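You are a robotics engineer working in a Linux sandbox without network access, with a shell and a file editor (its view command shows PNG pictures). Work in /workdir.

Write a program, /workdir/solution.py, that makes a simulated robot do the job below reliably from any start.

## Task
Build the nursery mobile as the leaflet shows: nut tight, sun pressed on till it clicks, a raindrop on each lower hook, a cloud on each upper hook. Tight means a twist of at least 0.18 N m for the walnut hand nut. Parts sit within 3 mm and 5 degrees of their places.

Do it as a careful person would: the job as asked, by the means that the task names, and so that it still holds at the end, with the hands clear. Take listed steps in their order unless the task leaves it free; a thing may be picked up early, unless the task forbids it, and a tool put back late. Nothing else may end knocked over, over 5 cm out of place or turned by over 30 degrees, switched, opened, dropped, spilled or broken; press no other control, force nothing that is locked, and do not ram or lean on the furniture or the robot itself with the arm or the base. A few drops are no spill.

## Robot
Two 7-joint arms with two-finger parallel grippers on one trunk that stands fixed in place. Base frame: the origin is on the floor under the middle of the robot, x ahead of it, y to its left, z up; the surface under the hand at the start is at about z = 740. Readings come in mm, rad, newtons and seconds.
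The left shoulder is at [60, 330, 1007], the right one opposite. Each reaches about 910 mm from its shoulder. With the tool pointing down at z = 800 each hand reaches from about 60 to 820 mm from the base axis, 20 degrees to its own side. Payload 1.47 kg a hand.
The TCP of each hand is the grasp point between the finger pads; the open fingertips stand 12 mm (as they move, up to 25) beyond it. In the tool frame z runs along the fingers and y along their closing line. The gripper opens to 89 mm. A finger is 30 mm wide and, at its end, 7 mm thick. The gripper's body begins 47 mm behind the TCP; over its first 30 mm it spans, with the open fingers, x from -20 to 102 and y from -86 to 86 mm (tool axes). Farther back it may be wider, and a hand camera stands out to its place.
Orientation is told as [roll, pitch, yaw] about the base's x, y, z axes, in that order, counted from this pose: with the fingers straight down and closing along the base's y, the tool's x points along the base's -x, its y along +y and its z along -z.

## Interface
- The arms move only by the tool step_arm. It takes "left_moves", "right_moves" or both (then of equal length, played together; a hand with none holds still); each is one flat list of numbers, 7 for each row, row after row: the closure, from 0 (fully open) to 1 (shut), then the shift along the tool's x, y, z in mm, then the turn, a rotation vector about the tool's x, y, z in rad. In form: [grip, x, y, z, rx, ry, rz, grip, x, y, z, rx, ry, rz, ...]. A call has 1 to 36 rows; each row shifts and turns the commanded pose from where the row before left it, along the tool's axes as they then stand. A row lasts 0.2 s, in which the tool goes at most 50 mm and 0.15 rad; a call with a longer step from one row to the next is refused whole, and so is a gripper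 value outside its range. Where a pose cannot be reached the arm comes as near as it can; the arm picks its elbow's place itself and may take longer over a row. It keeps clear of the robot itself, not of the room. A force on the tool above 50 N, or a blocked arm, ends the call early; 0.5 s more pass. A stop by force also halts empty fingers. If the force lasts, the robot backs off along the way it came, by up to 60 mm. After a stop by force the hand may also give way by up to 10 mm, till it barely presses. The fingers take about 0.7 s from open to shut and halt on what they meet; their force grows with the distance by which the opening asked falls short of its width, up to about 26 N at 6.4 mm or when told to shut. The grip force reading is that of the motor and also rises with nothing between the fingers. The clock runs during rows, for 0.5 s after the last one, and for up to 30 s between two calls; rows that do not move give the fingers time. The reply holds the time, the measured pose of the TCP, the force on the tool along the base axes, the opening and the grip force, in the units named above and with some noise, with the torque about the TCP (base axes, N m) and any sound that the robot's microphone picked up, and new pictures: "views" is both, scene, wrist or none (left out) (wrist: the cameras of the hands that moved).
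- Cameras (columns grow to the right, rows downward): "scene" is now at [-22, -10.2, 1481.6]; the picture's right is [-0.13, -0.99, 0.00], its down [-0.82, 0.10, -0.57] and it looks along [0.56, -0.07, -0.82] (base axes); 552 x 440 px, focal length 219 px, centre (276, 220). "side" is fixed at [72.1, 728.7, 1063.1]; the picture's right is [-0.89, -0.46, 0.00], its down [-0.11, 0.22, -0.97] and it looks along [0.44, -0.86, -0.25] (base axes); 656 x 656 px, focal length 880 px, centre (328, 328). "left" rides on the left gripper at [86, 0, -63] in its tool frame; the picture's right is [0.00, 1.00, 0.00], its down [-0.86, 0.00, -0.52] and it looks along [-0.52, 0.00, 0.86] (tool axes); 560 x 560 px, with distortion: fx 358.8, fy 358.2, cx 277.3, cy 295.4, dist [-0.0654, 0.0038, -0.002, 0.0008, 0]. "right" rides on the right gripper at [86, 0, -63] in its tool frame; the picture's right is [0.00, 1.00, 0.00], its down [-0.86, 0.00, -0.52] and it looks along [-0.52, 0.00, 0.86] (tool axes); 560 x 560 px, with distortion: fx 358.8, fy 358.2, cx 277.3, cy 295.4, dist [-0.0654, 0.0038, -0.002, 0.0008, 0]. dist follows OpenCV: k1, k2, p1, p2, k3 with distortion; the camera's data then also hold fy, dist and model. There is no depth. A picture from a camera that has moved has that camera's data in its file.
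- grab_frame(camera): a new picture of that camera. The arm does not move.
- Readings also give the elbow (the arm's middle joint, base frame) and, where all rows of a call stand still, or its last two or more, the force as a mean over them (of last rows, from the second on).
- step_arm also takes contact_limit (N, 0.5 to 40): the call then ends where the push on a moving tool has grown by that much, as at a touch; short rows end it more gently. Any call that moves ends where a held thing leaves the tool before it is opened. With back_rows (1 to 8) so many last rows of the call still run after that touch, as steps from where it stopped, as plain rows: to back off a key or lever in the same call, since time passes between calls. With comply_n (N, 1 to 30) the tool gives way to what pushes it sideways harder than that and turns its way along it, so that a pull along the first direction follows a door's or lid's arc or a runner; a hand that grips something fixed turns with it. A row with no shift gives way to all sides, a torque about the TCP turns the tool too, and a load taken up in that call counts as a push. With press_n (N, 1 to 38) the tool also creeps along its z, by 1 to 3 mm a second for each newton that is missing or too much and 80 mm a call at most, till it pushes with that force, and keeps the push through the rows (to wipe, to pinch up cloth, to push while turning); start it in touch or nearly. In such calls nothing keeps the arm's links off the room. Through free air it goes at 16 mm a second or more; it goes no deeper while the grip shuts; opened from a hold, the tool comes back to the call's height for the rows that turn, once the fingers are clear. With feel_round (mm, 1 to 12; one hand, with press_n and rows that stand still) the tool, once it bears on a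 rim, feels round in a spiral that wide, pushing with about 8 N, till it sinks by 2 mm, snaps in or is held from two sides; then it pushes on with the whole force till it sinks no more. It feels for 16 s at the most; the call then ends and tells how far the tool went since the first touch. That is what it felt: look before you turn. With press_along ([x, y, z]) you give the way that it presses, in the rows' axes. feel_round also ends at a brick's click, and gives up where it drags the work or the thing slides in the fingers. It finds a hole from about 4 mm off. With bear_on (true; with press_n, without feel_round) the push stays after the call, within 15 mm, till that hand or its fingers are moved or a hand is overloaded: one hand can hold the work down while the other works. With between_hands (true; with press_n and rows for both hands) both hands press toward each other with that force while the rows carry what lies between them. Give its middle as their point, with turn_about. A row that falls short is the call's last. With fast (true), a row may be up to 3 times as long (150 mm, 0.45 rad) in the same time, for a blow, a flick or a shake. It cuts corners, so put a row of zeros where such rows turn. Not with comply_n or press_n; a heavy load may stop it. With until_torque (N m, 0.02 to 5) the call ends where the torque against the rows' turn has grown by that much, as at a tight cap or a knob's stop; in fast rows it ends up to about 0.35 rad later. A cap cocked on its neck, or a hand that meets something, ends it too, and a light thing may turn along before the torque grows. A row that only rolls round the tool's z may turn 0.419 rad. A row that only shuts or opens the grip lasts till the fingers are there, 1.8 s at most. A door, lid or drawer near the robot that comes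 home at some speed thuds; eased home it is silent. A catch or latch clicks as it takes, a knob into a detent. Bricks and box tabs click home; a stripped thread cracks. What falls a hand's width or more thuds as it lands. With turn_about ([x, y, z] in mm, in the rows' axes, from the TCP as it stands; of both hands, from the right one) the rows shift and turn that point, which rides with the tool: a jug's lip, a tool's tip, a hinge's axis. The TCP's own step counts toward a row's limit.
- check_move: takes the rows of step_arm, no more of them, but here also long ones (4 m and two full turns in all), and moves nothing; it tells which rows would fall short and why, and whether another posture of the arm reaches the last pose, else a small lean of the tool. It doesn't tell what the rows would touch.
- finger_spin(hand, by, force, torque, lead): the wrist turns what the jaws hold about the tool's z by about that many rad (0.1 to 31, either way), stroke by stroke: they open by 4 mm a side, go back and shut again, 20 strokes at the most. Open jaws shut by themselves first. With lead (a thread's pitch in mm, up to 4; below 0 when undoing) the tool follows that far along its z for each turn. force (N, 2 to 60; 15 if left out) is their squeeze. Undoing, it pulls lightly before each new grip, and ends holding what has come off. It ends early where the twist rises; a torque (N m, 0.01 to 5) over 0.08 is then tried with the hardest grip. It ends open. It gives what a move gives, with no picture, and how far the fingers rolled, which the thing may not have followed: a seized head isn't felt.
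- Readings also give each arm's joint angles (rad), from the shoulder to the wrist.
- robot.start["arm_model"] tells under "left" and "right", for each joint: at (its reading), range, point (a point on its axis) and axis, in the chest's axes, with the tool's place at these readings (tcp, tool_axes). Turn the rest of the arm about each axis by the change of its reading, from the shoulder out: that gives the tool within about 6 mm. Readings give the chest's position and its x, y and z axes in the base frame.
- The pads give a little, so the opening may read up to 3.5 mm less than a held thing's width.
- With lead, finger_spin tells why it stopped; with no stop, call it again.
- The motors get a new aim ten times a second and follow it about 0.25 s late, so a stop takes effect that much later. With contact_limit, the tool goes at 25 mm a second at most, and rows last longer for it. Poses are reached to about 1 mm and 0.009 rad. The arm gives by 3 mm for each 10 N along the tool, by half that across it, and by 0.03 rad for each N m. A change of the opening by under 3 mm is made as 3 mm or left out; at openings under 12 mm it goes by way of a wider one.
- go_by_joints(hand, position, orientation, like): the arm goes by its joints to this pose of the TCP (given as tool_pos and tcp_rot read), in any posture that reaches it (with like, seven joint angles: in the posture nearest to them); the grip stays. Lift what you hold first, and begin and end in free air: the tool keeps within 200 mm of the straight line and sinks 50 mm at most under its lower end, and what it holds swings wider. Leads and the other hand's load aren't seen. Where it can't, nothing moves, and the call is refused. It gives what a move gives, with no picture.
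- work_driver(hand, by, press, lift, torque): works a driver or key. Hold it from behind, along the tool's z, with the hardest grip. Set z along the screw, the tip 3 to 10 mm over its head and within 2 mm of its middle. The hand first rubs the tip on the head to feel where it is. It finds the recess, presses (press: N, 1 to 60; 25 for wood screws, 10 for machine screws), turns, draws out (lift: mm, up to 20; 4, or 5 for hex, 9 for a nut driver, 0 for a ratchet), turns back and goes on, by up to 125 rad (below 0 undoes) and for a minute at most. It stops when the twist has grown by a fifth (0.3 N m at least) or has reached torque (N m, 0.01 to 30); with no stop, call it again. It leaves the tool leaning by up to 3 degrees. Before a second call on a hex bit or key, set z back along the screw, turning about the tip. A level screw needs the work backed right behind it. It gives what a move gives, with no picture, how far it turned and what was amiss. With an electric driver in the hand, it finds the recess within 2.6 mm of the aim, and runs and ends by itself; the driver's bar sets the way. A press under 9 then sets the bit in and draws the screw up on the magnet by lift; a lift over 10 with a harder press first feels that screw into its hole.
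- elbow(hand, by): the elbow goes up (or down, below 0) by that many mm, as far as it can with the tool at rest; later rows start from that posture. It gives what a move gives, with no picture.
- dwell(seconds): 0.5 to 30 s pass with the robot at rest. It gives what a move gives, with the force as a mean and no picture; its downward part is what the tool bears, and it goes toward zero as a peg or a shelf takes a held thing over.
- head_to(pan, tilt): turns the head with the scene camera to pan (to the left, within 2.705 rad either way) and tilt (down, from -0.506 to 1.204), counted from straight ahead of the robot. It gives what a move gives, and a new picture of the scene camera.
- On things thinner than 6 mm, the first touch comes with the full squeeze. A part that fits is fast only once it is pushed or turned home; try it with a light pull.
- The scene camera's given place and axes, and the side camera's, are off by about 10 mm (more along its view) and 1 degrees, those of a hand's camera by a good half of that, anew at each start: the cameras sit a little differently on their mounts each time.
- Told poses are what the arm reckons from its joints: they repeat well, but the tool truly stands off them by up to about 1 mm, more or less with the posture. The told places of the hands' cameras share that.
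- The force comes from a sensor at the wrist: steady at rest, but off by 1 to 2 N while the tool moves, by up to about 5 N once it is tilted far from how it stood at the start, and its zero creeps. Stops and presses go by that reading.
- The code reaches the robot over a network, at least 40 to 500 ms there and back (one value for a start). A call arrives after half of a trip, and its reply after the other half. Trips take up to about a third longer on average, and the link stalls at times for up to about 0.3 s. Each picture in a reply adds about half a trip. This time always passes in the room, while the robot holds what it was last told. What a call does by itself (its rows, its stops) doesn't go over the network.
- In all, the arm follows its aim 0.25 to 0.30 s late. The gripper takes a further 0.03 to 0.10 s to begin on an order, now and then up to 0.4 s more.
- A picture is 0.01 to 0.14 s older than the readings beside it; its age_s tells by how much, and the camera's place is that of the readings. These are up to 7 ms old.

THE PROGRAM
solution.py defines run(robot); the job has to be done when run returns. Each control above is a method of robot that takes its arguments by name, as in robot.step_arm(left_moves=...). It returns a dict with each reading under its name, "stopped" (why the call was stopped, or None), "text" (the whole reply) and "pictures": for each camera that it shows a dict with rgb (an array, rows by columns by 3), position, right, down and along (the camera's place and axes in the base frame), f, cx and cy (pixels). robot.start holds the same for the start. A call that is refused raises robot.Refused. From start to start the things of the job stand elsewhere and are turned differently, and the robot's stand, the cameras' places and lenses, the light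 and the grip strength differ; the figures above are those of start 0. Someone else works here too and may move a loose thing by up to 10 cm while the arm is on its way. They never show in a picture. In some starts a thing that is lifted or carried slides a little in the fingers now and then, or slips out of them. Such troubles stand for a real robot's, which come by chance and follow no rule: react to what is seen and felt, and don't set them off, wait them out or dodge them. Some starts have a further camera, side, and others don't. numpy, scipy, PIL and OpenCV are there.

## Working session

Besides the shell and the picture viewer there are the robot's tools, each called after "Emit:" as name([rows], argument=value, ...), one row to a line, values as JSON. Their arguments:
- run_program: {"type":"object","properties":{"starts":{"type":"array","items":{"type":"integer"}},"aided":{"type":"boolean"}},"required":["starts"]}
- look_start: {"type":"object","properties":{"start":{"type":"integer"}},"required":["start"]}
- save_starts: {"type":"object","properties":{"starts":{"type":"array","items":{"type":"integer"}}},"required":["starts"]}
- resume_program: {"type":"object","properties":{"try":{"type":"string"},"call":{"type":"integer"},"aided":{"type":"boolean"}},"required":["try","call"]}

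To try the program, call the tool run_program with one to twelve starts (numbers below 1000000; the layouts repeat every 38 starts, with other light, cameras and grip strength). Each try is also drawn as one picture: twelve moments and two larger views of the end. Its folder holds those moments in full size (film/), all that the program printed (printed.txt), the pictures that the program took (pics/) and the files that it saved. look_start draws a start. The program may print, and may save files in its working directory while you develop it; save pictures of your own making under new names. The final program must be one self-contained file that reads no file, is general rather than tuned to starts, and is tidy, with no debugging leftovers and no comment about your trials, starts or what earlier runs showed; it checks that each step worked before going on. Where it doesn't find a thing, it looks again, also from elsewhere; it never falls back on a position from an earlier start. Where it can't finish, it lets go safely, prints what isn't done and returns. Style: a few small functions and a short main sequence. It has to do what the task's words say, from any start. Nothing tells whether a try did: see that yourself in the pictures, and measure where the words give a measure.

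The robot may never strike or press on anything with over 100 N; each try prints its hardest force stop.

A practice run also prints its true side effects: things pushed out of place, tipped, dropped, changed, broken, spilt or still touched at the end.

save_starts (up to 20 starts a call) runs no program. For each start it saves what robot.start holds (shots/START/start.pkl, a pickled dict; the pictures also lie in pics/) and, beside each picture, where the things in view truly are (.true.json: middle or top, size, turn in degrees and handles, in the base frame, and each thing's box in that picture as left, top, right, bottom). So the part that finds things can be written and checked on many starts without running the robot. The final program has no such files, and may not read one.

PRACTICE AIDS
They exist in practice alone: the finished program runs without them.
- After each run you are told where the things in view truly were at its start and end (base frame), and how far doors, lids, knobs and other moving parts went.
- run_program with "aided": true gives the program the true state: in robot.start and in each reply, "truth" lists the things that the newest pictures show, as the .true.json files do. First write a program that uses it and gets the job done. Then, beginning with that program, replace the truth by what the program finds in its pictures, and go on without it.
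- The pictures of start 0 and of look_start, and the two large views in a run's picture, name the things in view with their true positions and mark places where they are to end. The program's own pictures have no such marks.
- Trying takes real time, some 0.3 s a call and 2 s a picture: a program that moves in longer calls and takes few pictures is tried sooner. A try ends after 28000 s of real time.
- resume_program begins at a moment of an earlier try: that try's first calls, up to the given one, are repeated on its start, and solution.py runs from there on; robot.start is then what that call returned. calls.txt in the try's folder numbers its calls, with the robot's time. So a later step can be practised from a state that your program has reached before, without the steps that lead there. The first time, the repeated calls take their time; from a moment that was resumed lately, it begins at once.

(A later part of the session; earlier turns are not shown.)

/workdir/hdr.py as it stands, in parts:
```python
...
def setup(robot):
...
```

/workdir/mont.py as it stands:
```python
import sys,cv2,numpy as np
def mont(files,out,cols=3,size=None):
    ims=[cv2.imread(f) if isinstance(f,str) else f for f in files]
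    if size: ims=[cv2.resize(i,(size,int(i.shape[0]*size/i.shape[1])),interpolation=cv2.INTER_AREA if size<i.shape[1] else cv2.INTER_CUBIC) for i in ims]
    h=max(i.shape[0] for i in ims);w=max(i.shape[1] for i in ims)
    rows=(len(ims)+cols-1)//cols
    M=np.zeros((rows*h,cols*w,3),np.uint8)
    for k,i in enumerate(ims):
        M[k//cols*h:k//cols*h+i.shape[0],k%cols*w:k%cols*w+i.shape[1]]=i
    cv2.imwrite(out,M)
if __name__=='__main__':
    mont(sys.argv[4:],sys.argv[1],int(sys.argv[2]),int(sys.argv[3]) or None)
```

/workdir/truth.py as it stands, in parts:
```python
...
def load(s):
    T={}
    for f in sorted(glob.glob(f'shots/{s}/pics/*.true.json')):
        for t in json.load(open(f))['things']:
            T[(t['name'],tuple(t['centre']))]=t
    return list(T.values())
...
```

```bash
cd /workdir; cat vis0.py; cat cal2.py; cat truth.py; cat show.py; cat solution.py; ls runs; ls shots/0 shots/0/pics
```

```text
import numpy as np, cv2, pickle
from scipy.spatial.transform import Rotation as Rot
from scipy.optimize import least_squares
from scipy.ndimage import gaussian_filter1d
np.set_printoptions(precision=2,suppress=True,linewidth=170)
NOM=Rot.from_euler('xyz',[-31.13,0,90],degrees=True).as_matrix()
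class View:
    def __init__(s,l,mode='tool'):
        c=l['pic']; s.l=l; s.c=c; s.rgb=c['rgb']; s.gray=s.rgb.astype(np.float32).mean(2)
        s.p,s.R=l['p'],l['R']
        if mode=='cam':
            C=Rot.from_matrix(np.column_stack([c['right'],c['down'],c['along']])).as_matrix()
            s.R=C@NOM.T; s.p=c['position']-s.R@[86,0,-63]
        s.mount(np.zeros(6))
    def mount(s,m):
        s.o=s.p+s.R@(np.array([86,0,-63])+m[:3]); s.C=s.R@Rot.from_rotvec(np.asarray(m[3:6])/100).as_matrix()@NOM
        return s
    def px(s,X):
        c=s.c; Y=(X-s.o)@s.C; x,y=Y[...,0]/Y[...,2],Y[...,1]/Y[...,2]
        k1,k2,p1,p2,k3=c['dist']; r=x*x+y*y; g=1+r*(k1+r*(k2+r*k3))
        return np.stack([c['cx']+c['f']*(x*g+2*p1*x*y+p2*(r+2*x*x)),c['cy']+c['fy']*(y*g+p1*(r+2*y*y)+2*p2*x*y)],-1)
    def ray(s,uv):
        c=s.c;K=np.array([[c['f'],0,c['cx']],[0,c['fy'],c['cy']],[0,0,1]])
        p=cv2.undistortPointsIter(np.asarray(uv,float).reshape(-1,1,2),K,c['dist'],None,None,(3,30,1e-9)).reshape(-1,2)
        return np.c_[p,np.ones(len(p))]@s.C.T
    def at(s,uv,z):
        d=s.ray(uv); return s.o+d*((z-s.o[2])/d[:,2:])
def sample(img,uv):
    u=uv.reshape(uv.shape[0],-1,2).astype(np.float32)
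    return cv2.remap(img,u,None,cv2.INTER_LINEAR,borderMode=cv2.BORDER_REPLICATE).reshape(uv.shape[:-1])
def edges(img,S,reach,ridge=0):
    mid=S.mean(1); t=S[:,1]-S[:,0]; n=np.c_[-t[:,1],t[:,0]]/np.linalg.norm(t,axis=1)[:,None]
    d=np.arange(-reach-3,reach+3.01,.25)
    prof=sum(sample(img,(mid+k*t)[:,None]+d[:,None]*n[:,None]) for k in(-.4,0,.4))/3
    g=gaussian_filter1d(prof,3.,axis=1,order=1)*4 if not ridge else -gaussian_filter1d(prof,ridge*4,axis=1,order=2)*16*ridge**2
    i=np.argmax((g*np.exp(-.5*(d/reach)**2))[:,12:-12],1)+12; k=np.arange(len(i))
    for _ in range(3): i=np.clip(i+np.argmax(np.c_[g[k,i-1],g[k,i],g[k,i+1]],1)-1,1,len(d)-2)
    a,b,c=g[k,i-1],g[k,i],g[k,i+1]
    off=d[i]+.25*np.clip(.5*(a-c)/np.minimum(a-2*b+c,-1e-6),-1,1)
    ok=(mid>2).all(1)&(mid<557).all(1)
    return mid+off[:,None]*n,n,np.where(ok,b,0)
def fit(x,model,reaches=(8,4,2,1.5),need=6,prior=None,show=None):
    x=np.array(x,float)
    for reach in reaches:
        E=[edges(img,S,reach) for img,S in model(x)]
        P,N,W=[np.concatenate(a) for a in zip(*E)]; w=W>need
        def res(x):
            r=((np.concatenate([S.mean(1) for _,S in model(x)])-P)*N).sum(1)[w]
            return r if prior is None else np.r_[r,prior(x)]
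        r=least_squares(res,x,loss='cauchy',f_scale=reach/4); x=r.x
    return x,r
def seg(a,b,n,m=.1):
    t=np.linspace(m,1-m,n+1)[:,None]; P=np.array(a)*(1-t)+np.array(b)*t
    return np.stack([P[:-1],P[1:]],1)
def square(w,n=4):
    c=np.array([[1,1,0],[-1,1,0],[-1,-1,0],[1,-1,0],[1,1,0]])*w/2
    return np.concatenate([seg(c[i],c[i+1],n) for i in range(4)])
def circle(r,n=36):
    a=np.linspace(0,2*np.pi,n+1); P=np.c_[np.cos(a),np.sin(a),0*a]*r/np.cos(np.pi/n)
    return np.stack([P[:-1],P[1:]],1)
def Rz(a): return Rot.from_rotvec([0,0,a]).as_matrix()
def draw(v,Ss,f=4,box=None,pad=20):
    if box is None:
        A=np.concatenate([S.reshape(-1,2) for S in Ss]); box=[max(0,int(A[:,0].min()-pad)),max(0,int(A[:,1].min()-pad)),min(560,int(A[:,0].max()+pad)),min(560,int(A[:,1].max()+pad))]
    im=cv2.resize(np.ascontiguousarray(v.rgb[box[1]:box[3],box[0]:box[2],::-1]),None,fx=f,fy=f,interpolation=cv2.INTER_CUBIC)
    for S in Ss:
        for a,b in ((S-box[:2]+.5)*f-.5): cv2.line(im,tuple(int(t*16) for t in a),tuple(int(t*16) for t in b),(0,255,0),1,cv2.LINE_AA,4)
    return im
from vis0 import *
from mont import mont
from truth import load
import sys
def finger(gap,G):
    a,zt,t1,b,zb,t2,pz,py,fx,g0,L,cx,cy,cz,cr,pe=G
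    z=25-L+np.sqrt(L**2-(gap/2-g0)**2)
    S=[seg([a,2.5,zt],[a,6.5,zt],3),seg([a,t1,zt-1],[a,t1,zt-(14 if gap>30 else 9)],5),
       seg([13,py,pz],[-12,py,pz],6)[:,::-1],seg([fx,py,pz-3],[fx,py,pz-36],8)[:,::-1]]
    if gap<50: S+=[seg([b,t2,zb-2],[b,t2,zb-20],5)]
    if gap<30: S+=[seg([b,t2-3,zb],[b,t2-.7,zb],2),seg([fx,2,pe],[fx,.3,pe],1)]
    if gap<10: S=S[:2]+S[4:6]
    if gap<50:
        t=np.linspace(.9,1.6,4); P=np.c_[cx+0*t,cy+cr*np.sin(t),cz+cr*np.cos(t)]
        #S+=[np.stack([P[:-1],P[1:]],1)]
    S=np.concatenate(S)+[0,gap/2,z]
    return np.concatenate([S,S[:,::-1]*[1,-1,1]])[:,::-1]
G0=np.array([16,0,7,11,-11,13,-1,0,-15,9.,55,16,11,-47,6,-41])
if __name__=='__main__':
  mode=sys.argv[1]
  cams=pickle.load(open('cams.pkl','rb'))
  x0=list(G0)+[16.2,12.5]
  n0=len(x0); 
  for V,F,m,x in cams: x0+=list(m*[1,1,1,1,.2,1])
  n1=len(x0); vis=[]
  for k,(V,F,m,x) in enumerate(cams):
    V[:]=[View(v.l,mode) for v in V]
    T={t['name']:t['centre'] for t in load(k//2)}
    # polish landmarks one by one with the landmark-calibrated mount
    Ls=[np.r_[x[6:9],-.025]]
    for nm in('large hook cross','small hook cross'): Ls.append(np.r_[T[nm][:2],759.5,-.025])
    x0+=list(np.concatenate(Ls))
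    ok=[]
    for j,Lm in enumerate(Ls):
        for i,v in enumerate(V):
            S=v.mount(x).px(square(16.2 if j==0 else 12.5)@Rz(Lm[3]).T+Lm[:3])
            if S.min()>8 and S.max()<552 and (edges(v.gray,S,3)[2]>3).mean()>.9: ok.append((j,i))
    vis.append(ok)
  print([len(o) for o in vis])
  def one(x,k,fing=True):
    V,F,_,_=cams[k]; m=x[n0+6*k:n0+6*k+6]; Ls=x[n1+12*k:n1+12*k+12].reshape(3,4)
    out=[(V[i].gray,V[i].mount(m).px(square(x[n0-2+(j>0)])@Rz(Ls[j,3]).T+Ls[j,:3])) for j,i in vis[k]]
    return out+([(v.gray,v.mount(m).px(finger(v.l['gap'],x[:len(G0)]))) for v in F if v.l['gap']>10] if fing else [])
  x0=np.array(x0)
  for k in range(6): x0[n0+6*k:n0+6*k+6]=cams[k][3][:6]
  x,r=fit(x0,lambda x:sum([one(x,k,False) for k in range(6)],[]),(3,2,1.5),need=2.5,prior=lambda x:(x-x0)*.01)
  print('scene only',r.fun.std()); print(x[n0:n1].reshape(6,6)); print(x[n0-2:n0]);xs=x.copy()
  for k in range(6): x[n0+6*k:n0+6*k+6]=cams[k][2]
  x,r=fit(x,lambda x:sum([one(x,k)[len(vis[k]):] for k in range(6)],[]),(4,2),need=2.5,prior=lambda x:np.r_[(x-xs)*.01,(x-xs)[n0:n1]*np.tile([1,1,1,4,4,4],6)])
  x,r=fit(x,lambda x:sum([one(x,k) for k in range(6)],[]),(3,2,1.5),need=2.5,prior=lambda x:(x-x0)*.01)
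  print('joint',r.fun.std(),np.median(np.abs(r.fun))); print(x[n0:n1].reshape(6,6)); print(x[:n0]); print(x[n1:].reshape(6,12))
  G=x[:len(G0)]
  for k,(V,F,_,_) in enumerate(cams):
    m,r=fit(x[n0+6*k:n0+6*k+6],lambda m:[(v.gray,v.mount(m).px(finger(v.l['gap'],G))) for v in F if v.l['gap']>10],(2,1.5))
    print('fingers only, diff',m-x[n0+6*k:n0+6*k+6],r.fun.std().round(3),np.sqrt(np.diag(np.linalg.inv(r.jac.T@r.jac)))*r.fun.std())
  pickle.dump((G,x[n0:n1].reshape(6,6)),open(f'cal2_{mode}.pkl','wb'))
  mont([draw(v,[v.mount(m).px(finger(v.l['gap'],G))],3,[0,350,560,560]) for v in (F[-1],F[1],F[2])],'v/a.png',1)
import json,glob,sys
def load(s):
    T={}
    for f in sorted(glob.glob(f'shots/{s}/pics/*.true.json')):
        for t in json.load(open(f))['things']:
            T[(t['name'],tuple(t['centre']))]=t
    return list(T.values())
if __name__=='__main__':
  for s in sys.argv[1:]:
    print('start',s)
    for t in sorted(load(s),key=lambda t:t['name']):
        print('   ',t['name'],t['centre'],t['size'],t['yaw'],t['tilt'],t['foot_top_z'],{k:v for k,v in t.items() if k not in('name','centre','size','yaw','tilt','foot_top_z','box')})
import glob,cv2,pickle,sys
from mont import mont
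d=glob.glob(f'runs/{sys.argv[1]}*')[0]
L=pickle.load(open(d+'/log.pkl','rb')); ims=[]
for l in L:
    im=cv2.resize(l['pic']['rgb'][120:560,60:500,::-1],(320,320),interpolation=cv2.INTER_AREA); cv2.putText(im,l['tag'],(5,20),0,.7,(0,0,255),2); ims.append(im)
F=sorted(glob.glob(d+'/pics/*_side.png'))[-int(sys.argv[2]):]
ims+=[cv2.resize(cv2.imread(f)[180:400,230:450],(320,320),interpolation=cv2.INTER_CUBIC) for f in F]
mont(ims,'v/a.png',6)
import os,sys,pickle
def run(robot):
    sys.path.insert(0,'/workdir')
    from hdr import setup,rot,np,Rot
    L,R,say,snap,side,G=setup(robot)
    R.grip=G(37); p=R.p.copy(); Rv=rot([0,0,-.4]); off=p[2]-950.4
    R.go([p[0],p[1],963+off],Rv,step=3); R.set(1); snap(R,'shut')
    R.go([p[0],p[1],945+off],Rv,step=1,contact_limit=1.5); say(R,'down'); print(R.p[2]-off)
    R.go([p[0],p[1],963+off],Rv,step=3); R.go([p[0]+1.5,p[1]-1,960+off],Rv,step=3); R.go([p[0]+1.5,p[1]-1,945+off],Rv,step=1,contact_limit=1.5); say(R,'down off'); print(R.p[2]-off)
    R.set(1,8,press_n=20,feel_round=3); say(R,'feel'); print(R.p[2]-off); print(R.r['text'][-300:],[k for k in R.r if not k.startswith(('left','right'))])
    R.set(1,5,press_n=25); say(R,'press'); print(R.p[2]-off)
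    R.set(G(56)); snap(R,'open'); R.go(R.p+[0,0,60]); side()
003_start0
004_start0
005_start0
006_start0
006_start1
006_start2
007_start0
008_start0
009_start0
010_start0
011_start0
012_start0
013_start0
014_start0
015_start0
016_start0
017_start0
018_start0
shots/0:
pics
start.pkl

shots/0/pics:
000_left.json
000_left.png
000_left.true.json
000_right.json
000_right.png
000_right.true.json
000_scene.json
000_scene.png
000_scene.true.json
000_side.json
000_side.png
000_side.true.json
```

View /workdir/start0/pics/000_side.png

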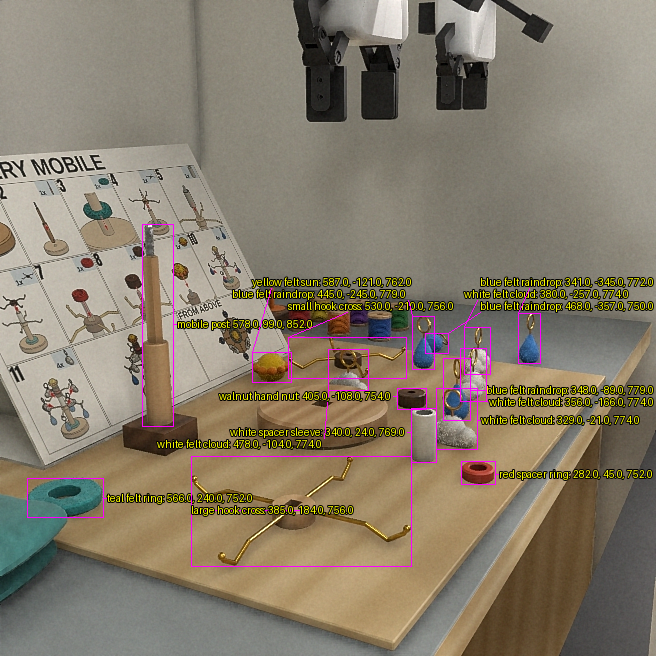

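View /workdir/start0/pics/000_left.png

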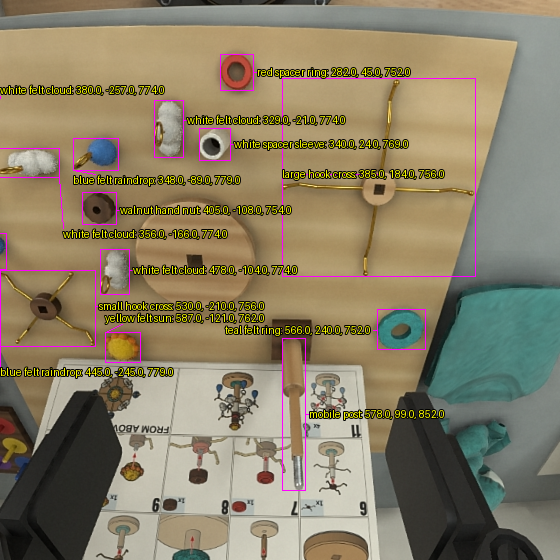

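```bash
cd /workdir; python truth.py 0 4 1; cat runs/018_start0/printed.txt; cat runs/017_start0/printed.txt | tail -20; python -c "
import pickle,numpy as np
np.set_printoptions(precision=3,suppress=True,linewidth=170)
G,m=pickle.load(open('cal2_tool.pkl','rb'));print(G);print(m)
s=pickle.load(open('shots/0/start.pkl','rb'));print(s.keys());print(s['arm_model'])
"
```

```text
start 0
    blue felt raindrop [348.0, -89.0, 779.0] [25.0, 25.0, 64.0] 128.0 0 [747.0, 811.0] {}
    blue felt raindrop [468.0, -357.0, 750.0] [25.0, 25.0, 64.0] 177.0 95 [729.0, 770.0] {}
    blue felt raindrop [445.0, -245.0, 779.0] [25.0, 25.0, 64.0] -19.0 0 [747.0, 811.0] {}
    blue felt raindrop [341.0, -345.0, 772.0] [25.0, 25.0, 64.0] 81.0 0 [740.0, 804.0] {}
    large hook cross [385.0, 184.0, 756.0] [195.0, 195.0, 17.0] -91.0 0 [747.0, 764.0] {}
    mobile post [578.0, 99.0, 852.0] [24.0, 24.0, 207.0] -91.0 0 [749.0, 956.0] {}
    red spacer ring [282.0, 45.0, 752.0] [28.0, 28.0, 10.0] -136.0 0 [747.0, 757.0] {}
    small hook cross [530.0, -210.0, 756.0] [108.0, 108.0, 18.0] -91.0 0 [746.0, 765.0] {}
    teal felt ring [566.0, 240.0, 752.0] [58.0, 58.0, 10.0] -91.0 0 [747.0, 757.0] {}
    walnut hand nut [405.0, -108.0, 754.0] [30.0, 30.0, 14.0] 173.0 0 [747.0, 761.0] {}
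    white felt cloud [356.0, -166.0, 774.0] [48.0, 22.0, 55.0] -91.0 0 [747.0, 802.0] {}
    white felt cloud [380.0, -257.0, 774.0] [48.0, 22.0, 55.0] -91.0 0 [747.0, 802.0] {}
    white felt cloud [329.0, -21.0, 774.0] [48.0, 22.0, 55.0] -9.0 0 [747.0, 802.0] {}
    white felt cloud [478.0, -104.0, 774.0] [48.0, 22.0, 55.0] 171.0 0 [747.0, 802.0] {}
    white spacer sleeve [340.0, 24.0, 769.0] [22.0, 22.0, 44.0] 79.0 0 [747.0, 791.0] {}
    yellow felt sun [587.0, -121.0, 762.0] [44.0, 44.0, 30.0] -91.0 0 [747.0, 777.0] {}
start 4
    blue felt raindrop [444.0, -135.0, 779.0] [25.0, 25.0, 64.0] 21.0 0 [747.0, 811.0] {}
    blue felt raindrop [360.0, -344.0, 772.0] [25.0, 25.0, 64.0] -171.0 0 [740.0, 804.0] {}
    blue felt raindrop [277.0, -164.0, 779.0] [25.0, 25.0, 64.0] -56.0 0 [747.0, 811.0] {}
    blue felt raindrop [394.0, -118.0, 779.0] [25.0, 25.0, 64.0] 101.0 0 [747.0, 811.0] {}
    large hook cross [385.0, 184.0, 756.0] [195.0, 195.0, 17.0] -91.0 0 [747.0, 764.0] {}
    mobile post [578.0, 99.0, 852.0] [24.0, 24.0, 207.0] -91.0 0 [749.0, 956.0] {}
    red spacer ring [288.0, -44.0, 752.0] [28.0, 28.0, 10.0] -100.0 0 [747.0, 757.0] {}
    small hook cross [530.0, -210.0, 756.0] [108.0, 108.0, 18.0] -91.0 0 [746.0, 765.0] {}
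    teal felt ring [566.0, 240.0, 752.0] [58.0, 58.0, 10.0] -91.0 0 [747.0, 757.0] {}
    walnut hand nut [463.0, -315.0, 752.0] [30.0, 30.0, 14.0] 38.0 21 [738.0, 766.0] {}
    white felt cloud [344.0, -75.0, 774.0] [48.0, 22.0, 55.0] -122.0 0 [747.0, 802.0] {}
    white felt cloud [376.0, -211.0, 774.0] [48.0, 22.0, 55.0] 93.0 0 [747.0, 802.0] {}
    white felt cloud [304.0, -344.0, 767.0] [48.0, 22.0, 55.0] -147.0 0 [740.0, 795.0] {}
    white felt cloud [285.0, -250.0, 774.0] [48.0, 22.0, 55.0] -132.0 0 [747.0, 802.0] {}
    white spacer sleeve [642.0, 231.0, 769.0] [22.0, 22.0, 44.0] -113.0 0 [747.0, 791.0] {}
    yellow felt sun [587.0, -121.0, 762.0] [44.0, 44.0, 30.0] -91.0 0 [747.0, 777.0] {}
start 1
    blue felt raindrop [371.0, -294.0, 772.0] [25.0, 25.0, 64.0] -53.0 0 [740.0, 804.0] {}
    blue felt raindrop [289.0, -283.0, 772.0] [25.0, 25.0, 64.0] 56.0 0 [740.0, 804.0] {}
    blue felt raindrop [261.0, -166.0, 779.0] [25.0, 25.0, 64.0] -174.0 0 [747.0, 811.0] {}
    blue felt raindrop [222.0, -289.0, 772.0] [25.0, 25.0, 64.0] -75.0 0 [740.0, 804.0] {}
    large hook cross [335.0, 234.0, 756.0] [195.0, 195.0, 17.0] -91.0 0 [747.0, 764.0] {}
    mobile post [528.0, 149.0, 852.0] [24.0, 24.0, 207.0] -91.0 0 [749.0, 956.0] {}
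    red spacer ring [298.0, 86.0, 752.0] [28.0, 28.0, 10.0] -116.0 0 [747.0, 757.0] {}
    small hook cross [480.0, -160.0, 756.0] [108.0, 108.0, 18.0] -91.0 0 [746.0, 765.0] {}
    teal felt ring [516.0, 290.0, 752.0] [58.0, 58.0, 10.0] -91.0 0 [747.0, 757.0] {}
    walnut hand nut [231.0, -67.0, 754.0] [30.0, 30.0, 14.0] 43.0 0 [747.0, 761.0] {}
    white felt cloud [449.0, -279.0, 771.0] [48.0, 22.0, 55.0] -108.0 15 [737.0, 804.0] {}
    white felt cloud [368.0, -142.0, 774.0] [48.0, 22.0, 55.0] -63.0 0 [747.0, 802.0] {}
    white felt cloud [294.0, -25.0, 774.0] [48.0, 22.0, 55.0] -121.0 0 [747.0, 802.0] {}
    white felt cloud [369.0, -75.0, 774.0] [48.0, 22.0, 55.0] 176.0 0 [747.0, 802.0] {}
    white spacer sleeve [484.0, 214.0, 769.0] [22.0, 22.0, 44.0] -1.0 0 [747.0, 791.0] {}
    yellow felt sun [537.0, -71.0, 762.0] [44.0, 44.0, 30.0] -91.0 0 [747.0, 777.0] {}
shut 465.4 p [462.1  -8.7 990. ] rot [-0.002, -0.002, -0.4] F [ 0.2 -0.8 -0.2] M [0.14 0.02 0.02] gap 22.8 23.6 []
STOP stopped in row 6 (right hand): the force on the tool changed by as much as was asked; the commanded pose now lies on the row's line, as far along as the tool got
down 467.3 p [461.5  -8.8 986.2] rot [-0.002, -0.002, -0.4] F [ 0.3 -0.7  0.3] M [0.14 0.02 0.03] gap 23.1 24.3 ["stopped in row 6 (right hand): the force on the tool changed by as much as was asked; the commanded pose now lies on the row's line, as far along as t"]
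958.6
STOP stopped in row 3 (right hand): the force on the tool changed by as much as was asked; the commanded pose now lies on the row's line, as far along as the tool got
down off 470.7 p [463.6  -9.9 986.3] rot [-0.002, -0.002, -0.4] F [ 0.2 -0.7  0.4] M [0.13 0.02 0.02] gap 23.1 24.3 ["stopped in row 3 (right hand): the force on the tool changed by as much as was asked; the commanded pose now lies on the row's line, as far along as t"]
958.6999999999999
feel 487.9 p [464.8 -11.4 986.5] rot [0.011, -0.009, -0.414] F [-0.3 -0.4  8.4] M [0.15 0.04 0.02] gap 23.1 25.0 ['the right tool went since the first touch: [0.4, -2.0, 0.0]']
958.9
bout the tool's z of: [5.061, -1.047]
the right tool went since the first touch: [0.4, -2.0, 0.0]
chest position: [-0.2, 0.1, 1007.0]
chest axes: [[1.0, 0.0, 0.0002], [0.0, 1.0, 0.0], [-0.0002, 0.0, 1.0]]
head pan, tilt: [-0.127, 0.97]
hardest press of base, trunk or arm so far: 47 N
stops so far: 2 ['stopped', 'text', 'time', 'the right tool went since the first touch', 'chest position', 'chest axes', 'head pan, tilt', 'hardest press of base, trunk or arm so far', 'stops so far', 'pictures']
press 489.6 p [466.8  -9.  986.2] rot [0.021, -0.014, -0.405] F [-0.9 -1.1 25.3] M [0.14 0.11 0.01] gap 23.1 24.0 []
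958.6
open 492.3 p [467.3  -9.1 985.9] rot [0.021, -0.014, -0.403] F [ 0.1 -0.6 -0.1] M [0.12 0.01 0.02] gap 55.6 0.1 []
jgo [ 350  330 1100] [-0.8  0.1 -0.3] [ 0.01 -0.63 -0.    2.22 -0.    1.55 -2.74] [ 0.02 -0.   -0.02  0.   -0.01 -0.    0.01] 420.9 None
jgo [ 589 -122 1030] [ 0.9  0.1 -0.1] [ 0.37  0.32 -0.    1.45 -0.    1.37 -2.37] [-0.02  0.01  0.03 -0.01 -0.01  0.01  0.01] 424.2 None
sun high 427.9 p [ 588.8 -122.   850.5] rot [0.002, 0.002, -0.405] F [ 0.1 -0.8  0.2] M [0.14 0.03 0.03] gap 56.0 0.0 []
sun pre 433.6 p [ 589.6 -122.1  774.4] rot [-0.002, -0.002, -0.401] F [ 0.1 -1.   0.1] M [0.16 0.02 0.02] gap 56.0 0.1 []
grip 434.9 p [ 589.5 -122.1  774.4] rot [-0.002, -0.002, -0.401] F [ 0.1 -0.9  0.1] M [0.15 0.01 0.01] gap 45.8 0.1 []
grip 435.9 p [ 589.5 -122.1  774.4] rot [-0.004, -0.002, -0.401] F [ 0.1 -0.9  0.1] M [0.14 0.02 0.02] gap 43.0 0.1 []
grip 438.0 p [ 589.6 -122.4  774.7] rot [-0.002, -0.004, -0.4] F [0.3 0.  1.9] M [0.2  0.   0.02] gap 38.8 1.4 []
grip 439.0 p [ 589.3 -122.3  774.6] rot [0.0, -0.004, -0.402] F [ 1.4 -0.8  2.7] M [ 0.13 -0.03  0.02] gap 36.8 2.1 []
shut 440.1 p [ 589.2 -122.3  774.6] rot [0.0, -0.004, -0.402] F [ 1.6 -1.1  2.8] M [0.17 0.02 0.02] gap 36.8 1.7 []
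sun above 447.5 p [462.5  -9.8 990.7] rot [-0.003, 0.005, -0.391] F [ 0.1 -0.9  0. ] M [0.16 0.02 0.02] gap 36.8 1.4 []
STOP stopped in row 8 (right hand): the force on the tool changed by as much as was asked; the commanded pose now lies on the row's line, as far along as the tool got
0 0 bottom [462.4  -9.5 957.5] [ 0.2 -0.8  0. ] 2.0
STOP stopped in row 5 (right hand): the force on the tool changed by as much as was asked; the commanded pose now lies on the row's line, as far along as the tool got
1.5 0 bottom [463.7  -9.8 958.1] [ 0.1 -0.8  0.6] 1.4
STOP stopped in row 5 (right hand): the force on the tool changed by as much as was asked; the commanded pose now lies on the row's line, as far along as the tool got
-1.5 0 bottom [460.7  -9.8 958.1] [ 0.  -0.8  0.5] 1.1
STOP stopped in row 13 (right hand): the force on the tool changed by as much as was asked; the commanded pose now lies on the row's line, as far along as the tool got
0 1.5 bottom [461.9  -8.6 950.4] [ 0.1 -0.9  0.6] 2.3
end 460.7 p [462.2  -8.9 978. ] rot [-0.002, -0.002, -0.4] F [ 0.1 -0.7  0.4] M [0.11 0.02 0.02] gap 36.8 1.7 []
[ 15.607  -1.811   6.93    7.865 -11.004  13.8    -0.683   0.023 -14.829   8.959  55.455  16.     11.    -47.      6.    -43.021]
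[[ 3.907  3.093 -3.333 -0.017  0.259  1.388]
 [ 6.583  8.107 -0.029 -0.183  0.057 -0.025]
 [ 5.698  1.786 -0.545 -0.091  0.622  0.275]
 [-0.347  0.736  0.751  0.982  1.316  0.344]
 [-5.373  2.471 -4.252  0.355  1.415 -0.343]
 [-1.429  4.026  6.342 -0.206  0.052 -1.165]]
dict_keys(['stopped', 'text', 'time', 'left_tool_pos', 'left_tcp_rot', 'left_wrist_force', 'left_moment', 'left_finger_gap', 'left_grasp_force', 'left_joint angles', 'left_elbow', 'right_tool_pos', 'right_tcp_rot', 'right_wrist_force', 'right_moment', 'right_finger_gap', 'right_grasp_force', 'right_joint angles', 'right_elbow', 'chest position', 'chest axes', 'head pan, tilt', 'pictures', 'arm_model'])
{'left': {'at': [0.69621, -0.22044, -0.02304, 2.01184, -0.00524, 1.35001, -2.4672], 'range': [[-3.05433, 3.05433], [-2.02458, 2.05949], [-3.05433, 3.05433], [-0.05236, 3.15905], [-3.05433, 3.05433], [-1.65806, 3.10669], [-3.05433, 3.05433]], 'point': [[60.0, 330.0, 0.0], [60.0, 330.0, 0.0], [10.8, 371.1, 285.9], [50.9, 339.2, 297.4], [325.4, 120.1, 298.1], [325.4, 120.1, 298.1], [384.7, 72.6, 201.1]], 'axis': [[0.0, 0.0, -1.0], [0.6413, 0.7673, 0.0], [0.1678, -0.1403, -0.9758], [0.6238, 0.7816, -0.0051], [-0.762, 0.6096, 0.2188], [0.6247, 0.7808, 0.0001], [-0.0003, 0.0001, 1.0]], 'slides': [False, False, False, False, False, False, False], 'tcp': [384.8, 72.6, 51.3], 'tool_axes': [[-1.0, 0.0003, -0.0003], [0.0003, 1.0, -0.0001], [0.0003, -0.0001, -1.0]]}, 'right': {'at': [-1.31703, -0.57404, 0.91368, 2.04273, 0.44611, 1.4837, 2.60997], 'range': [[-3.05433, 3.05433], [-2.02458, 2.05949], [-3.05433, 3.05433], [-0.05236, 3.15905], [-3.05433, 3.05433], [-1.65806, 3.10669], [-3.05433, 3.05433]], 'point': [[60.0, -330.0, 0.0], [60.0, -330.0, 0.0], [20.0, -176.0, 246.0], [67.0, -191.6, 263.4], [383.5, -338.5, 303.5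], [383.5, -338.5, 303.5], [449.1, -377.0, 206.6]], 'axis': [[0.0, 0.0, 1.0], [0.968, 0.2511, 0.0], [-0.1364, 0.5257, 0.8397], [0.4243, 0.7969, -0.43], [0.8593, -0.5041, -0.0863], [0.506, 0.8625, -0.0002], [0.0005, -0.0005, -1.0]], 'slides': [False, False, False, False, False, False, False], 'tcp': [449.2, -377.1, 56.8], 'tool_axes': [[-1.0, -0.0012, -0.0005], [-0.0012, 1.0, -0.0005], [0.0005, -0.0005, -1.0]]}}
```

```bash
cd /workdir; cat > solution.py <<'EOF'
import os,sys,pickle
def run(robot):
    sys.path.insert(0,'/workdir')
    from hdr import setup,rot,np,Rot
    L,R,say,snap,side,G=setup(robot)
    R.grip=G(37); p=R.p.copy(); Rv=rot([0,0,-.4]); off=p[2]-950.4
    R.set(G(56),4); snap(R,'open'); side()
    R.go([p[0],p[1],1030],Rv); R.set(1); snap(R,'shut')
    R.go([p[0],p[1],990],Rv,step=2,contact_limit=2); say(R,'touch')
    for n in (6,10,14,18,24,30):
        R.set(1,5,press_n=n); say(R,'press %d'%n); print([k for k in R.r if not k.startswith(('left','right'))])
    R.go(R.p+[0,0,40]); snap(R,'after'); side()
    R.go([p[0],p[1],990],Rv,step=2,contact_limit=1.5); say(R,'touch')
    R.go(R.p+[0,0,60]); side()
EOF
```

```text
(no output)
```

Emit:
resume_program(try="017_start0", call=190)

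```text
start 0: the program ran to its end; ended at 487 s after 19 calls; force stops 0; side effects: none; picture: runs/019_start0/film.png
truly, at the start (base frame, mm): mobile post middle [578.0, 99.0, 852.0], turned -91.0 degrees; teal felt ring middle [566.0, 240.0, 752.0], turned -91.0 degrees; large hook cross middle [385.0, 184.0, 756.0], turned -91.0 degrees; white spacer sleeve middle [340.0, 24.0, 769.0], turned 79.0 degrees; small hook cross middle [530.0, -210.0, 756.0], turned -91.0 degrees; red spacer ring middle [282.0, 45.0, 752.0], turned -136.0 degrees; blue felt raindrop middle [348.0, -89.0, 779.0], turned 128.0 degrees; white felt cloud middle [356.0, -166.0, 774.0], turned -91.0 degrees; blue felt raindrop middle [468.0, -357.0, 750.0], turned 177.0 degrees; white felt cloud middle [380.0, -257.0, 774.0], turned -91.0 degrees; blue felt raindrop middle [445.0, -245.0, 779.0], turned -19.0 degrees; white felt cloud middle [329.0, -21.0, 774.0], turned -9.0 degrees; blue felt raindrop middle [341.0, -345.0, 772.0], turned 81.0 degrees; white felt cloud middle [478.0, -104.0, 774.0], turned 171.0 degrees; walnut hand nut middle [405.0, -108.0, 754.0], turned 173.0 degrees; yellow felt sun middle [587.0, -121.0, 762.0], turned -91.0 degrees
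truly, at the end (base frame, mm): mobile post middle [462.0, -10.0, 854.0], turned -93.0 degrees; teal felt ring middle [462.0, -9.0, 776.0], turned -91.0 degrees; large hook cross middle [462.0, -10.0, 858.0], turned -94.0 degrees; white spacer sleeve middle [462.0, -9.0, 885.0], turned 75.0 degrees; small hook cross middle [462.0, -9.0, 915.0], turned -94.0 degrees; red spacer ring middle [461.0, -10.0, 926.0], turned -139.0 degrees; blue felt raindrop middle [350.0, -90.0, 779.0], turned 128.0 degrees; white felt cloud middle [358.0, -167.0, 774.0], turned -91.0 degrees; blue felt raindrop middle [468.0, -357.0, 750.0], turned 177.0 degrees; white felt cloud middle [382.0, -258.0, 774.0], turned -91.0 degrees; blue felt raindrop middle [447.0, -246.0, 779.0], turned -19.0 degrees; white felt cloud middle [331.0, -22.0, 774.0], turned -9.0 degrees; blue felt raindrop middle [341.0, -345.0, 772.0], turned 81.0 degrees; white felt cloud middle [480.0, -105.0, 774.0], turned 171.0 degrees; walnut hand nut middle [462.0, -10.0, 938.0], turned 150.0 degrees; yellow felt sun middle [462.0, -10.0, 964.0], turned -91.0 degrees
ar along as the tool got
touch 471.2 p [ 461.7   -9.  1005.5] rot [0.004, 0.009, -0.4] F [ 0.1 -0.7  0.8] M [0.11 0.01 0.02] gap 0.0 18.9 ["stopped in row 15 (right hand): the force on the tool changed by as much as was asked; the commanded pose now lies on the row's line, as far along as "]
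press 6 472.9 p [ 462.5   -8.5 1005.4] rot [0.007, 0.005, -0.4] F [ 0.  -1.   5.7] M [0.1  0.04 0.03] gap 0.0 18.8 []
['stopped', 'text', 'time', 'chest position', 'chest axes', 'head pan, tilt', 'hardest press of base, trunk or arm so far', 'stops so far', 'pictures']
press 10 474.5 p [ 462.7   -8.1 1005.3] rot [0.01, 0.004, -0.4] F [-0.3 -1.2  9.9] M [0.09 0.04 0.02] gap 0.0 19.0 []
['stopped', 'text', 'time', 'chest position', 'chest axes', 'head pan, tilt', 'hardest press of base, trunk or arm so far', 'stops so far', 'pictures']
press 14 476.2 p [ 463.4   -7.7 1005.2] rot [0.014, 0.0, -0.4] F [-0.4 -1.3 13.6] M [0.07 0.06 0.03] gap 0.0 18.7 []
['stopped', 'text', 'time', 'chest position', 'chest axes', 'head pan, tilt', 'hardest press of base, trunk or arm so far', 'stops so far', 'pictures']
press 18 477.8 p [ 463.7   -6.7 1004.5] rot [0.017, -0.002, -0.399] F [-0.4 -1.4 18.1] M [0.03 0.08 0.03] gap 0.0 18.5 ['heard: snap']
['stopped', 'text', 'time', 'chest position', 'chest axes', 'head pan, tilt', 'heard', 'hardest press of base, trunk or arm so far', 'stops so far', 'pictures']
press 24 479.4 p [ 464.4   -6.  1004.4] rot [0.023, -0.005, -0.4] F [-0.7 -1.7 23.9] M [0.05 0.09 0.05] gap 0.0 18.9 []
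['stopped', 'text', 'time', 'chest position', 'chest axes', 'head pan, tilt', 'hardest press of base, trunk or arm so far', 'stops so far', 'pictures']
press 30 481.1 p [ 465.4   -5.7 1004.2] rot [0.028, -0.009, -0.398] F [-1.1 -2.  30.5] M [0.05 0.12 0.06] gap 0.0 20.0 []
['stopped', 'text', 'time', 'chest position', 'chest axes', 'head pan, tilt', 'hardest press of base, trunk or arm so far', 'stops so far', 'pictures']
after 483.1 p [ 462.3   -7.7 1021.8] rot [0.007, 0.003, -0.398] F [ 0.1 -0.7  0. ] M [0.13 0.   0.01] gap 0.0 19.1 []
STOP stopped in row 11 (right hand): the force on the tool changed by as much as was asked; the commanded pose now lies on the row's line, as far along as the tool got
touch 486.1 p [ 462.5   -8.8 1004.5] rot [0.002, 0.004, -0.403] F [ 0.3 -0.8  0.2] M [0.14 0.01 0.02] gap 0.0 19.2 ["stopped in row 11 (right hand): the force on the tool changed by as much as was asked; the commanded pose now lies on the row's line, as far along as "]
```

```bash
cd /workdir
python - <<'EOF'
from truth import load
import numpy as np
for s in range(38):
    T=load(s); p=[t for t in T if t['name']=='mobile post']
    if not p: print(s,'nopost'); continue
    b=np.array(p[0]['centre'][:2])-[118,107]
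    odd=[(t['name'].split()[-1],list((np.array(t['centre'])-[*b,0]).astype(int)),t['yaw'],t['tilt']) for t in T if t['tilt']>3]
    print(s,b,p[0]['yaw'],len(T),[(a,[int(x) for x in c],y,t) for a,c,y,t in odd])
EOF
```

```text
0 [460.  -8.] -91.0 16 [('raindrop', [8, -349, 750], 177.0, 95)]
1 [410.  42.] -91.0 16 [('cloud', [39, -321, 771], -108.0, 15)]
2 [460.  -8.] -91.0 16 [('cloud', [-75, -311, 771], -61.0, 20)]
3 [460.  92.] -91.0 16 []
4 [460.  -8.] -91.0 16 [('nut', [3, -307, 752], 38.0, 21)]
5 [410.  42.] -91.0 16 []
6 [410.  42.] -91.0 16 []
7 [410. -58.] -91.0 16 []
8 [510.  -8.] -91.0 16 [('raindrop', [-172, -345, 748], 172.0, 101)]
9 [410.  42.] -91.0 16 []
10 [460.  92.] -91.0 16 [('raindrop', [-176, -348, 748], -172.0, 101)]
11 [460.  92.] -91.0 16 [('cloud', [47, -320, 771], -57.0, 14)]
12 [460.  92.] -91.0 16 [('cloud', [-17, -342, 748], 16.0, 103)]
13 [460.  92.] -91.0 16 [('cloud', [-136, -340, 748], -25.0, 103)]
14 [460.  92.] -91.0 16 [('cloud', [63, -343, 748], -18.0, 103)]
15 [410.  -8.] -91.0 16 []
16 [460.  92.] -91.0 16 [('raindrop', [53, -351, 751], 7.0, 93)]
17 [460.  92.] -91.0 16 [('cloud', [24, -322, 768], -146.0, 16)]
18 [410.  42.] -91.0 16 [('cloud', [-58, -313, 771], -58.0, 18)]
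19 [510.  42.] -91.0 16 [('cloud', [-137, -317, 770], -136.0, 10), ('cloud', [10, -338, 751], 140.0, 90), ('cloud', [-78, -342, 751], 154.0, 90)]
20 [610.  42.] -91.0 16 [('raindrop', [-151, -342, 748], -11.0, 102)]
21 [410.  42.] -91.0 16 []
22 [460.  92.] -91.0 16 [('raindrop', [-185, -345, 748], 175.0, 101)]
23 [460.  92.] -91.0 16 [('cloud', [-1, -319, 770], -56.0, 14)]
24 [460. 142.] -91.0 16 [('raindrop', [-171, -347, 748], 177.0, 101), ('cloud', [-51, -335, 751], 174.0, 90)]
25 [460.  92.] -91.0 16 []
26 [410.  -8.] -91.0 16 [('raindrop', [-43, -346, 748], -176.0, 101)]
27 [510.  92.] -91.0 16 []
28 [510.  42.] -91.0 16 []
29 [410.  92.] -91.0 16 []
30 [460.  -8.] -91.0 16 [('cloud', [-20, -338, 751], 179.0, 90), ('raindrop', [-177, -345, 748], -172.0, 101)]
31 [510. -58.] -91.0 16 [('raindrop', [-89, -345, 748], -180.0, 101)]
32 [460.  92.] -91.0 16 []
33 [410.  42.] -91.0 16 []
34 [460.  -8.] -91.0 16 [('raindrop', [-76, -344, 751], 6.0, 93), ('cloud', [-155, -339, 751], 176.0, 90)]
35 [460.  92.] -91.0 16 []
36 [510.  42.] -91.0 16 []
37 [510.  -8.] -91.0 16 [('raindrop', [17, -354, 750], 169.0, 95), ('cloud', [-54, -343, 748], 15.0, 103)]
```

```bash
cd /workdir; python - <<'EOF'
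import cv2,json,numpy as np
from mont import mont
ims=[cv2.resize(cv2.imread(f'shots/{s}/pics/000_{c}.png'),(640,560)) for s,c in ((24,'scene'),(24,'right'),(20,'scene'),(19,'right'))]
mont(ims,'v/a.png',2)
EOF
python - <<'EOF'
import pickle,numpy as np
for s in (0,1,7,20,24,31):
    d=pickle.load(open(f'/workdir/shots/{s}/start.pkl','rb'))
    print(s,d['left_tool_pos'],d['left_tcp_rot'],d['right_tool_pos'],d['right_tcp_rot'],d['chest position'],d['left_joint angles'],d['right_joint angles'])
EOF
```

```text
0 [384.8, 72.9, 1058.3] [0.0, 0.0, 0.0] [449.2, -376.7, 1064.0] [0.0, 0.0, 0.002] [-0.1, 0.1, 1007.0] [0.696, -0.22, -0.023, 2.012, -0.005, 1.349, -2.468] [-1.318, -0.574, 0.913, 2.042, 0.447, 1.484, 2.609]
1 [379.4, 97.1, 1089.4] [0.0, -0.002, 0.001] [402.7, -228.3, 1037.5] [0.004, 0.0, -0.002] [-0.1, -0.1, 1007.0] [0.878, -0.286, -0.208, 1.977, -0.059, 1.443, -2.456] [1.346, -0.663, -0.801, 2.215, -0.459, 1.436, -2.412]
7 [493.7, 82.7, 1074.8] [0.0, -0.001, 0.0] [403.5, -375.9, 1062.7] [0.002, -0.002, -0.002] [0.1, 0.1, 1006.8] [0.248, 0.073, 0.284, 1.649, -0.021, 1.421, -2.608] [-1.115, -0.654, 0.71, 2.178, 0.414, 1.497, 2.597]
20 [421.9, 191.2, 1081.2] [0.0, 0.0, 0.004] [366.7, -137.3, 1082.9] [0.002, -0.002, 0.0] [-0.0, 0.1, 1007.0] [0.667, -0.318, -0.25, 2.026, -0.079, 1.424, -2.698] [1.047, -0.431, -0.382, 2.093, -0.157, 1.452, -2.424]
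24 [454.4, 287.8, 993.3] [0.0, 0.0, 0.0] [449.2, -111.0, 1025.4] [0.0, 0.0, 0.0] [-0.0, 0.1, 1006.9] [0.939, -0.363, -0.738, 2.227, -0.26, 1.199, -2.812] [0.618, -0.108, -0.101, 1.99, -0.012, 1.258, -2.62]
31 [386.8, 57.2, 1059.2] [0.0, 0.002, 0.0] [399.5, -389.3, 1088.8] [0.0, 0.0, 0.0] [-0.2, 0.1, 1007.0] [0.635, -0.182, 0.052, 1.97, 0.01, 1.353, -2.456] [-1.059, -0.602, 0.632, 2.108, 0.342, 1.543, 2.616]
```

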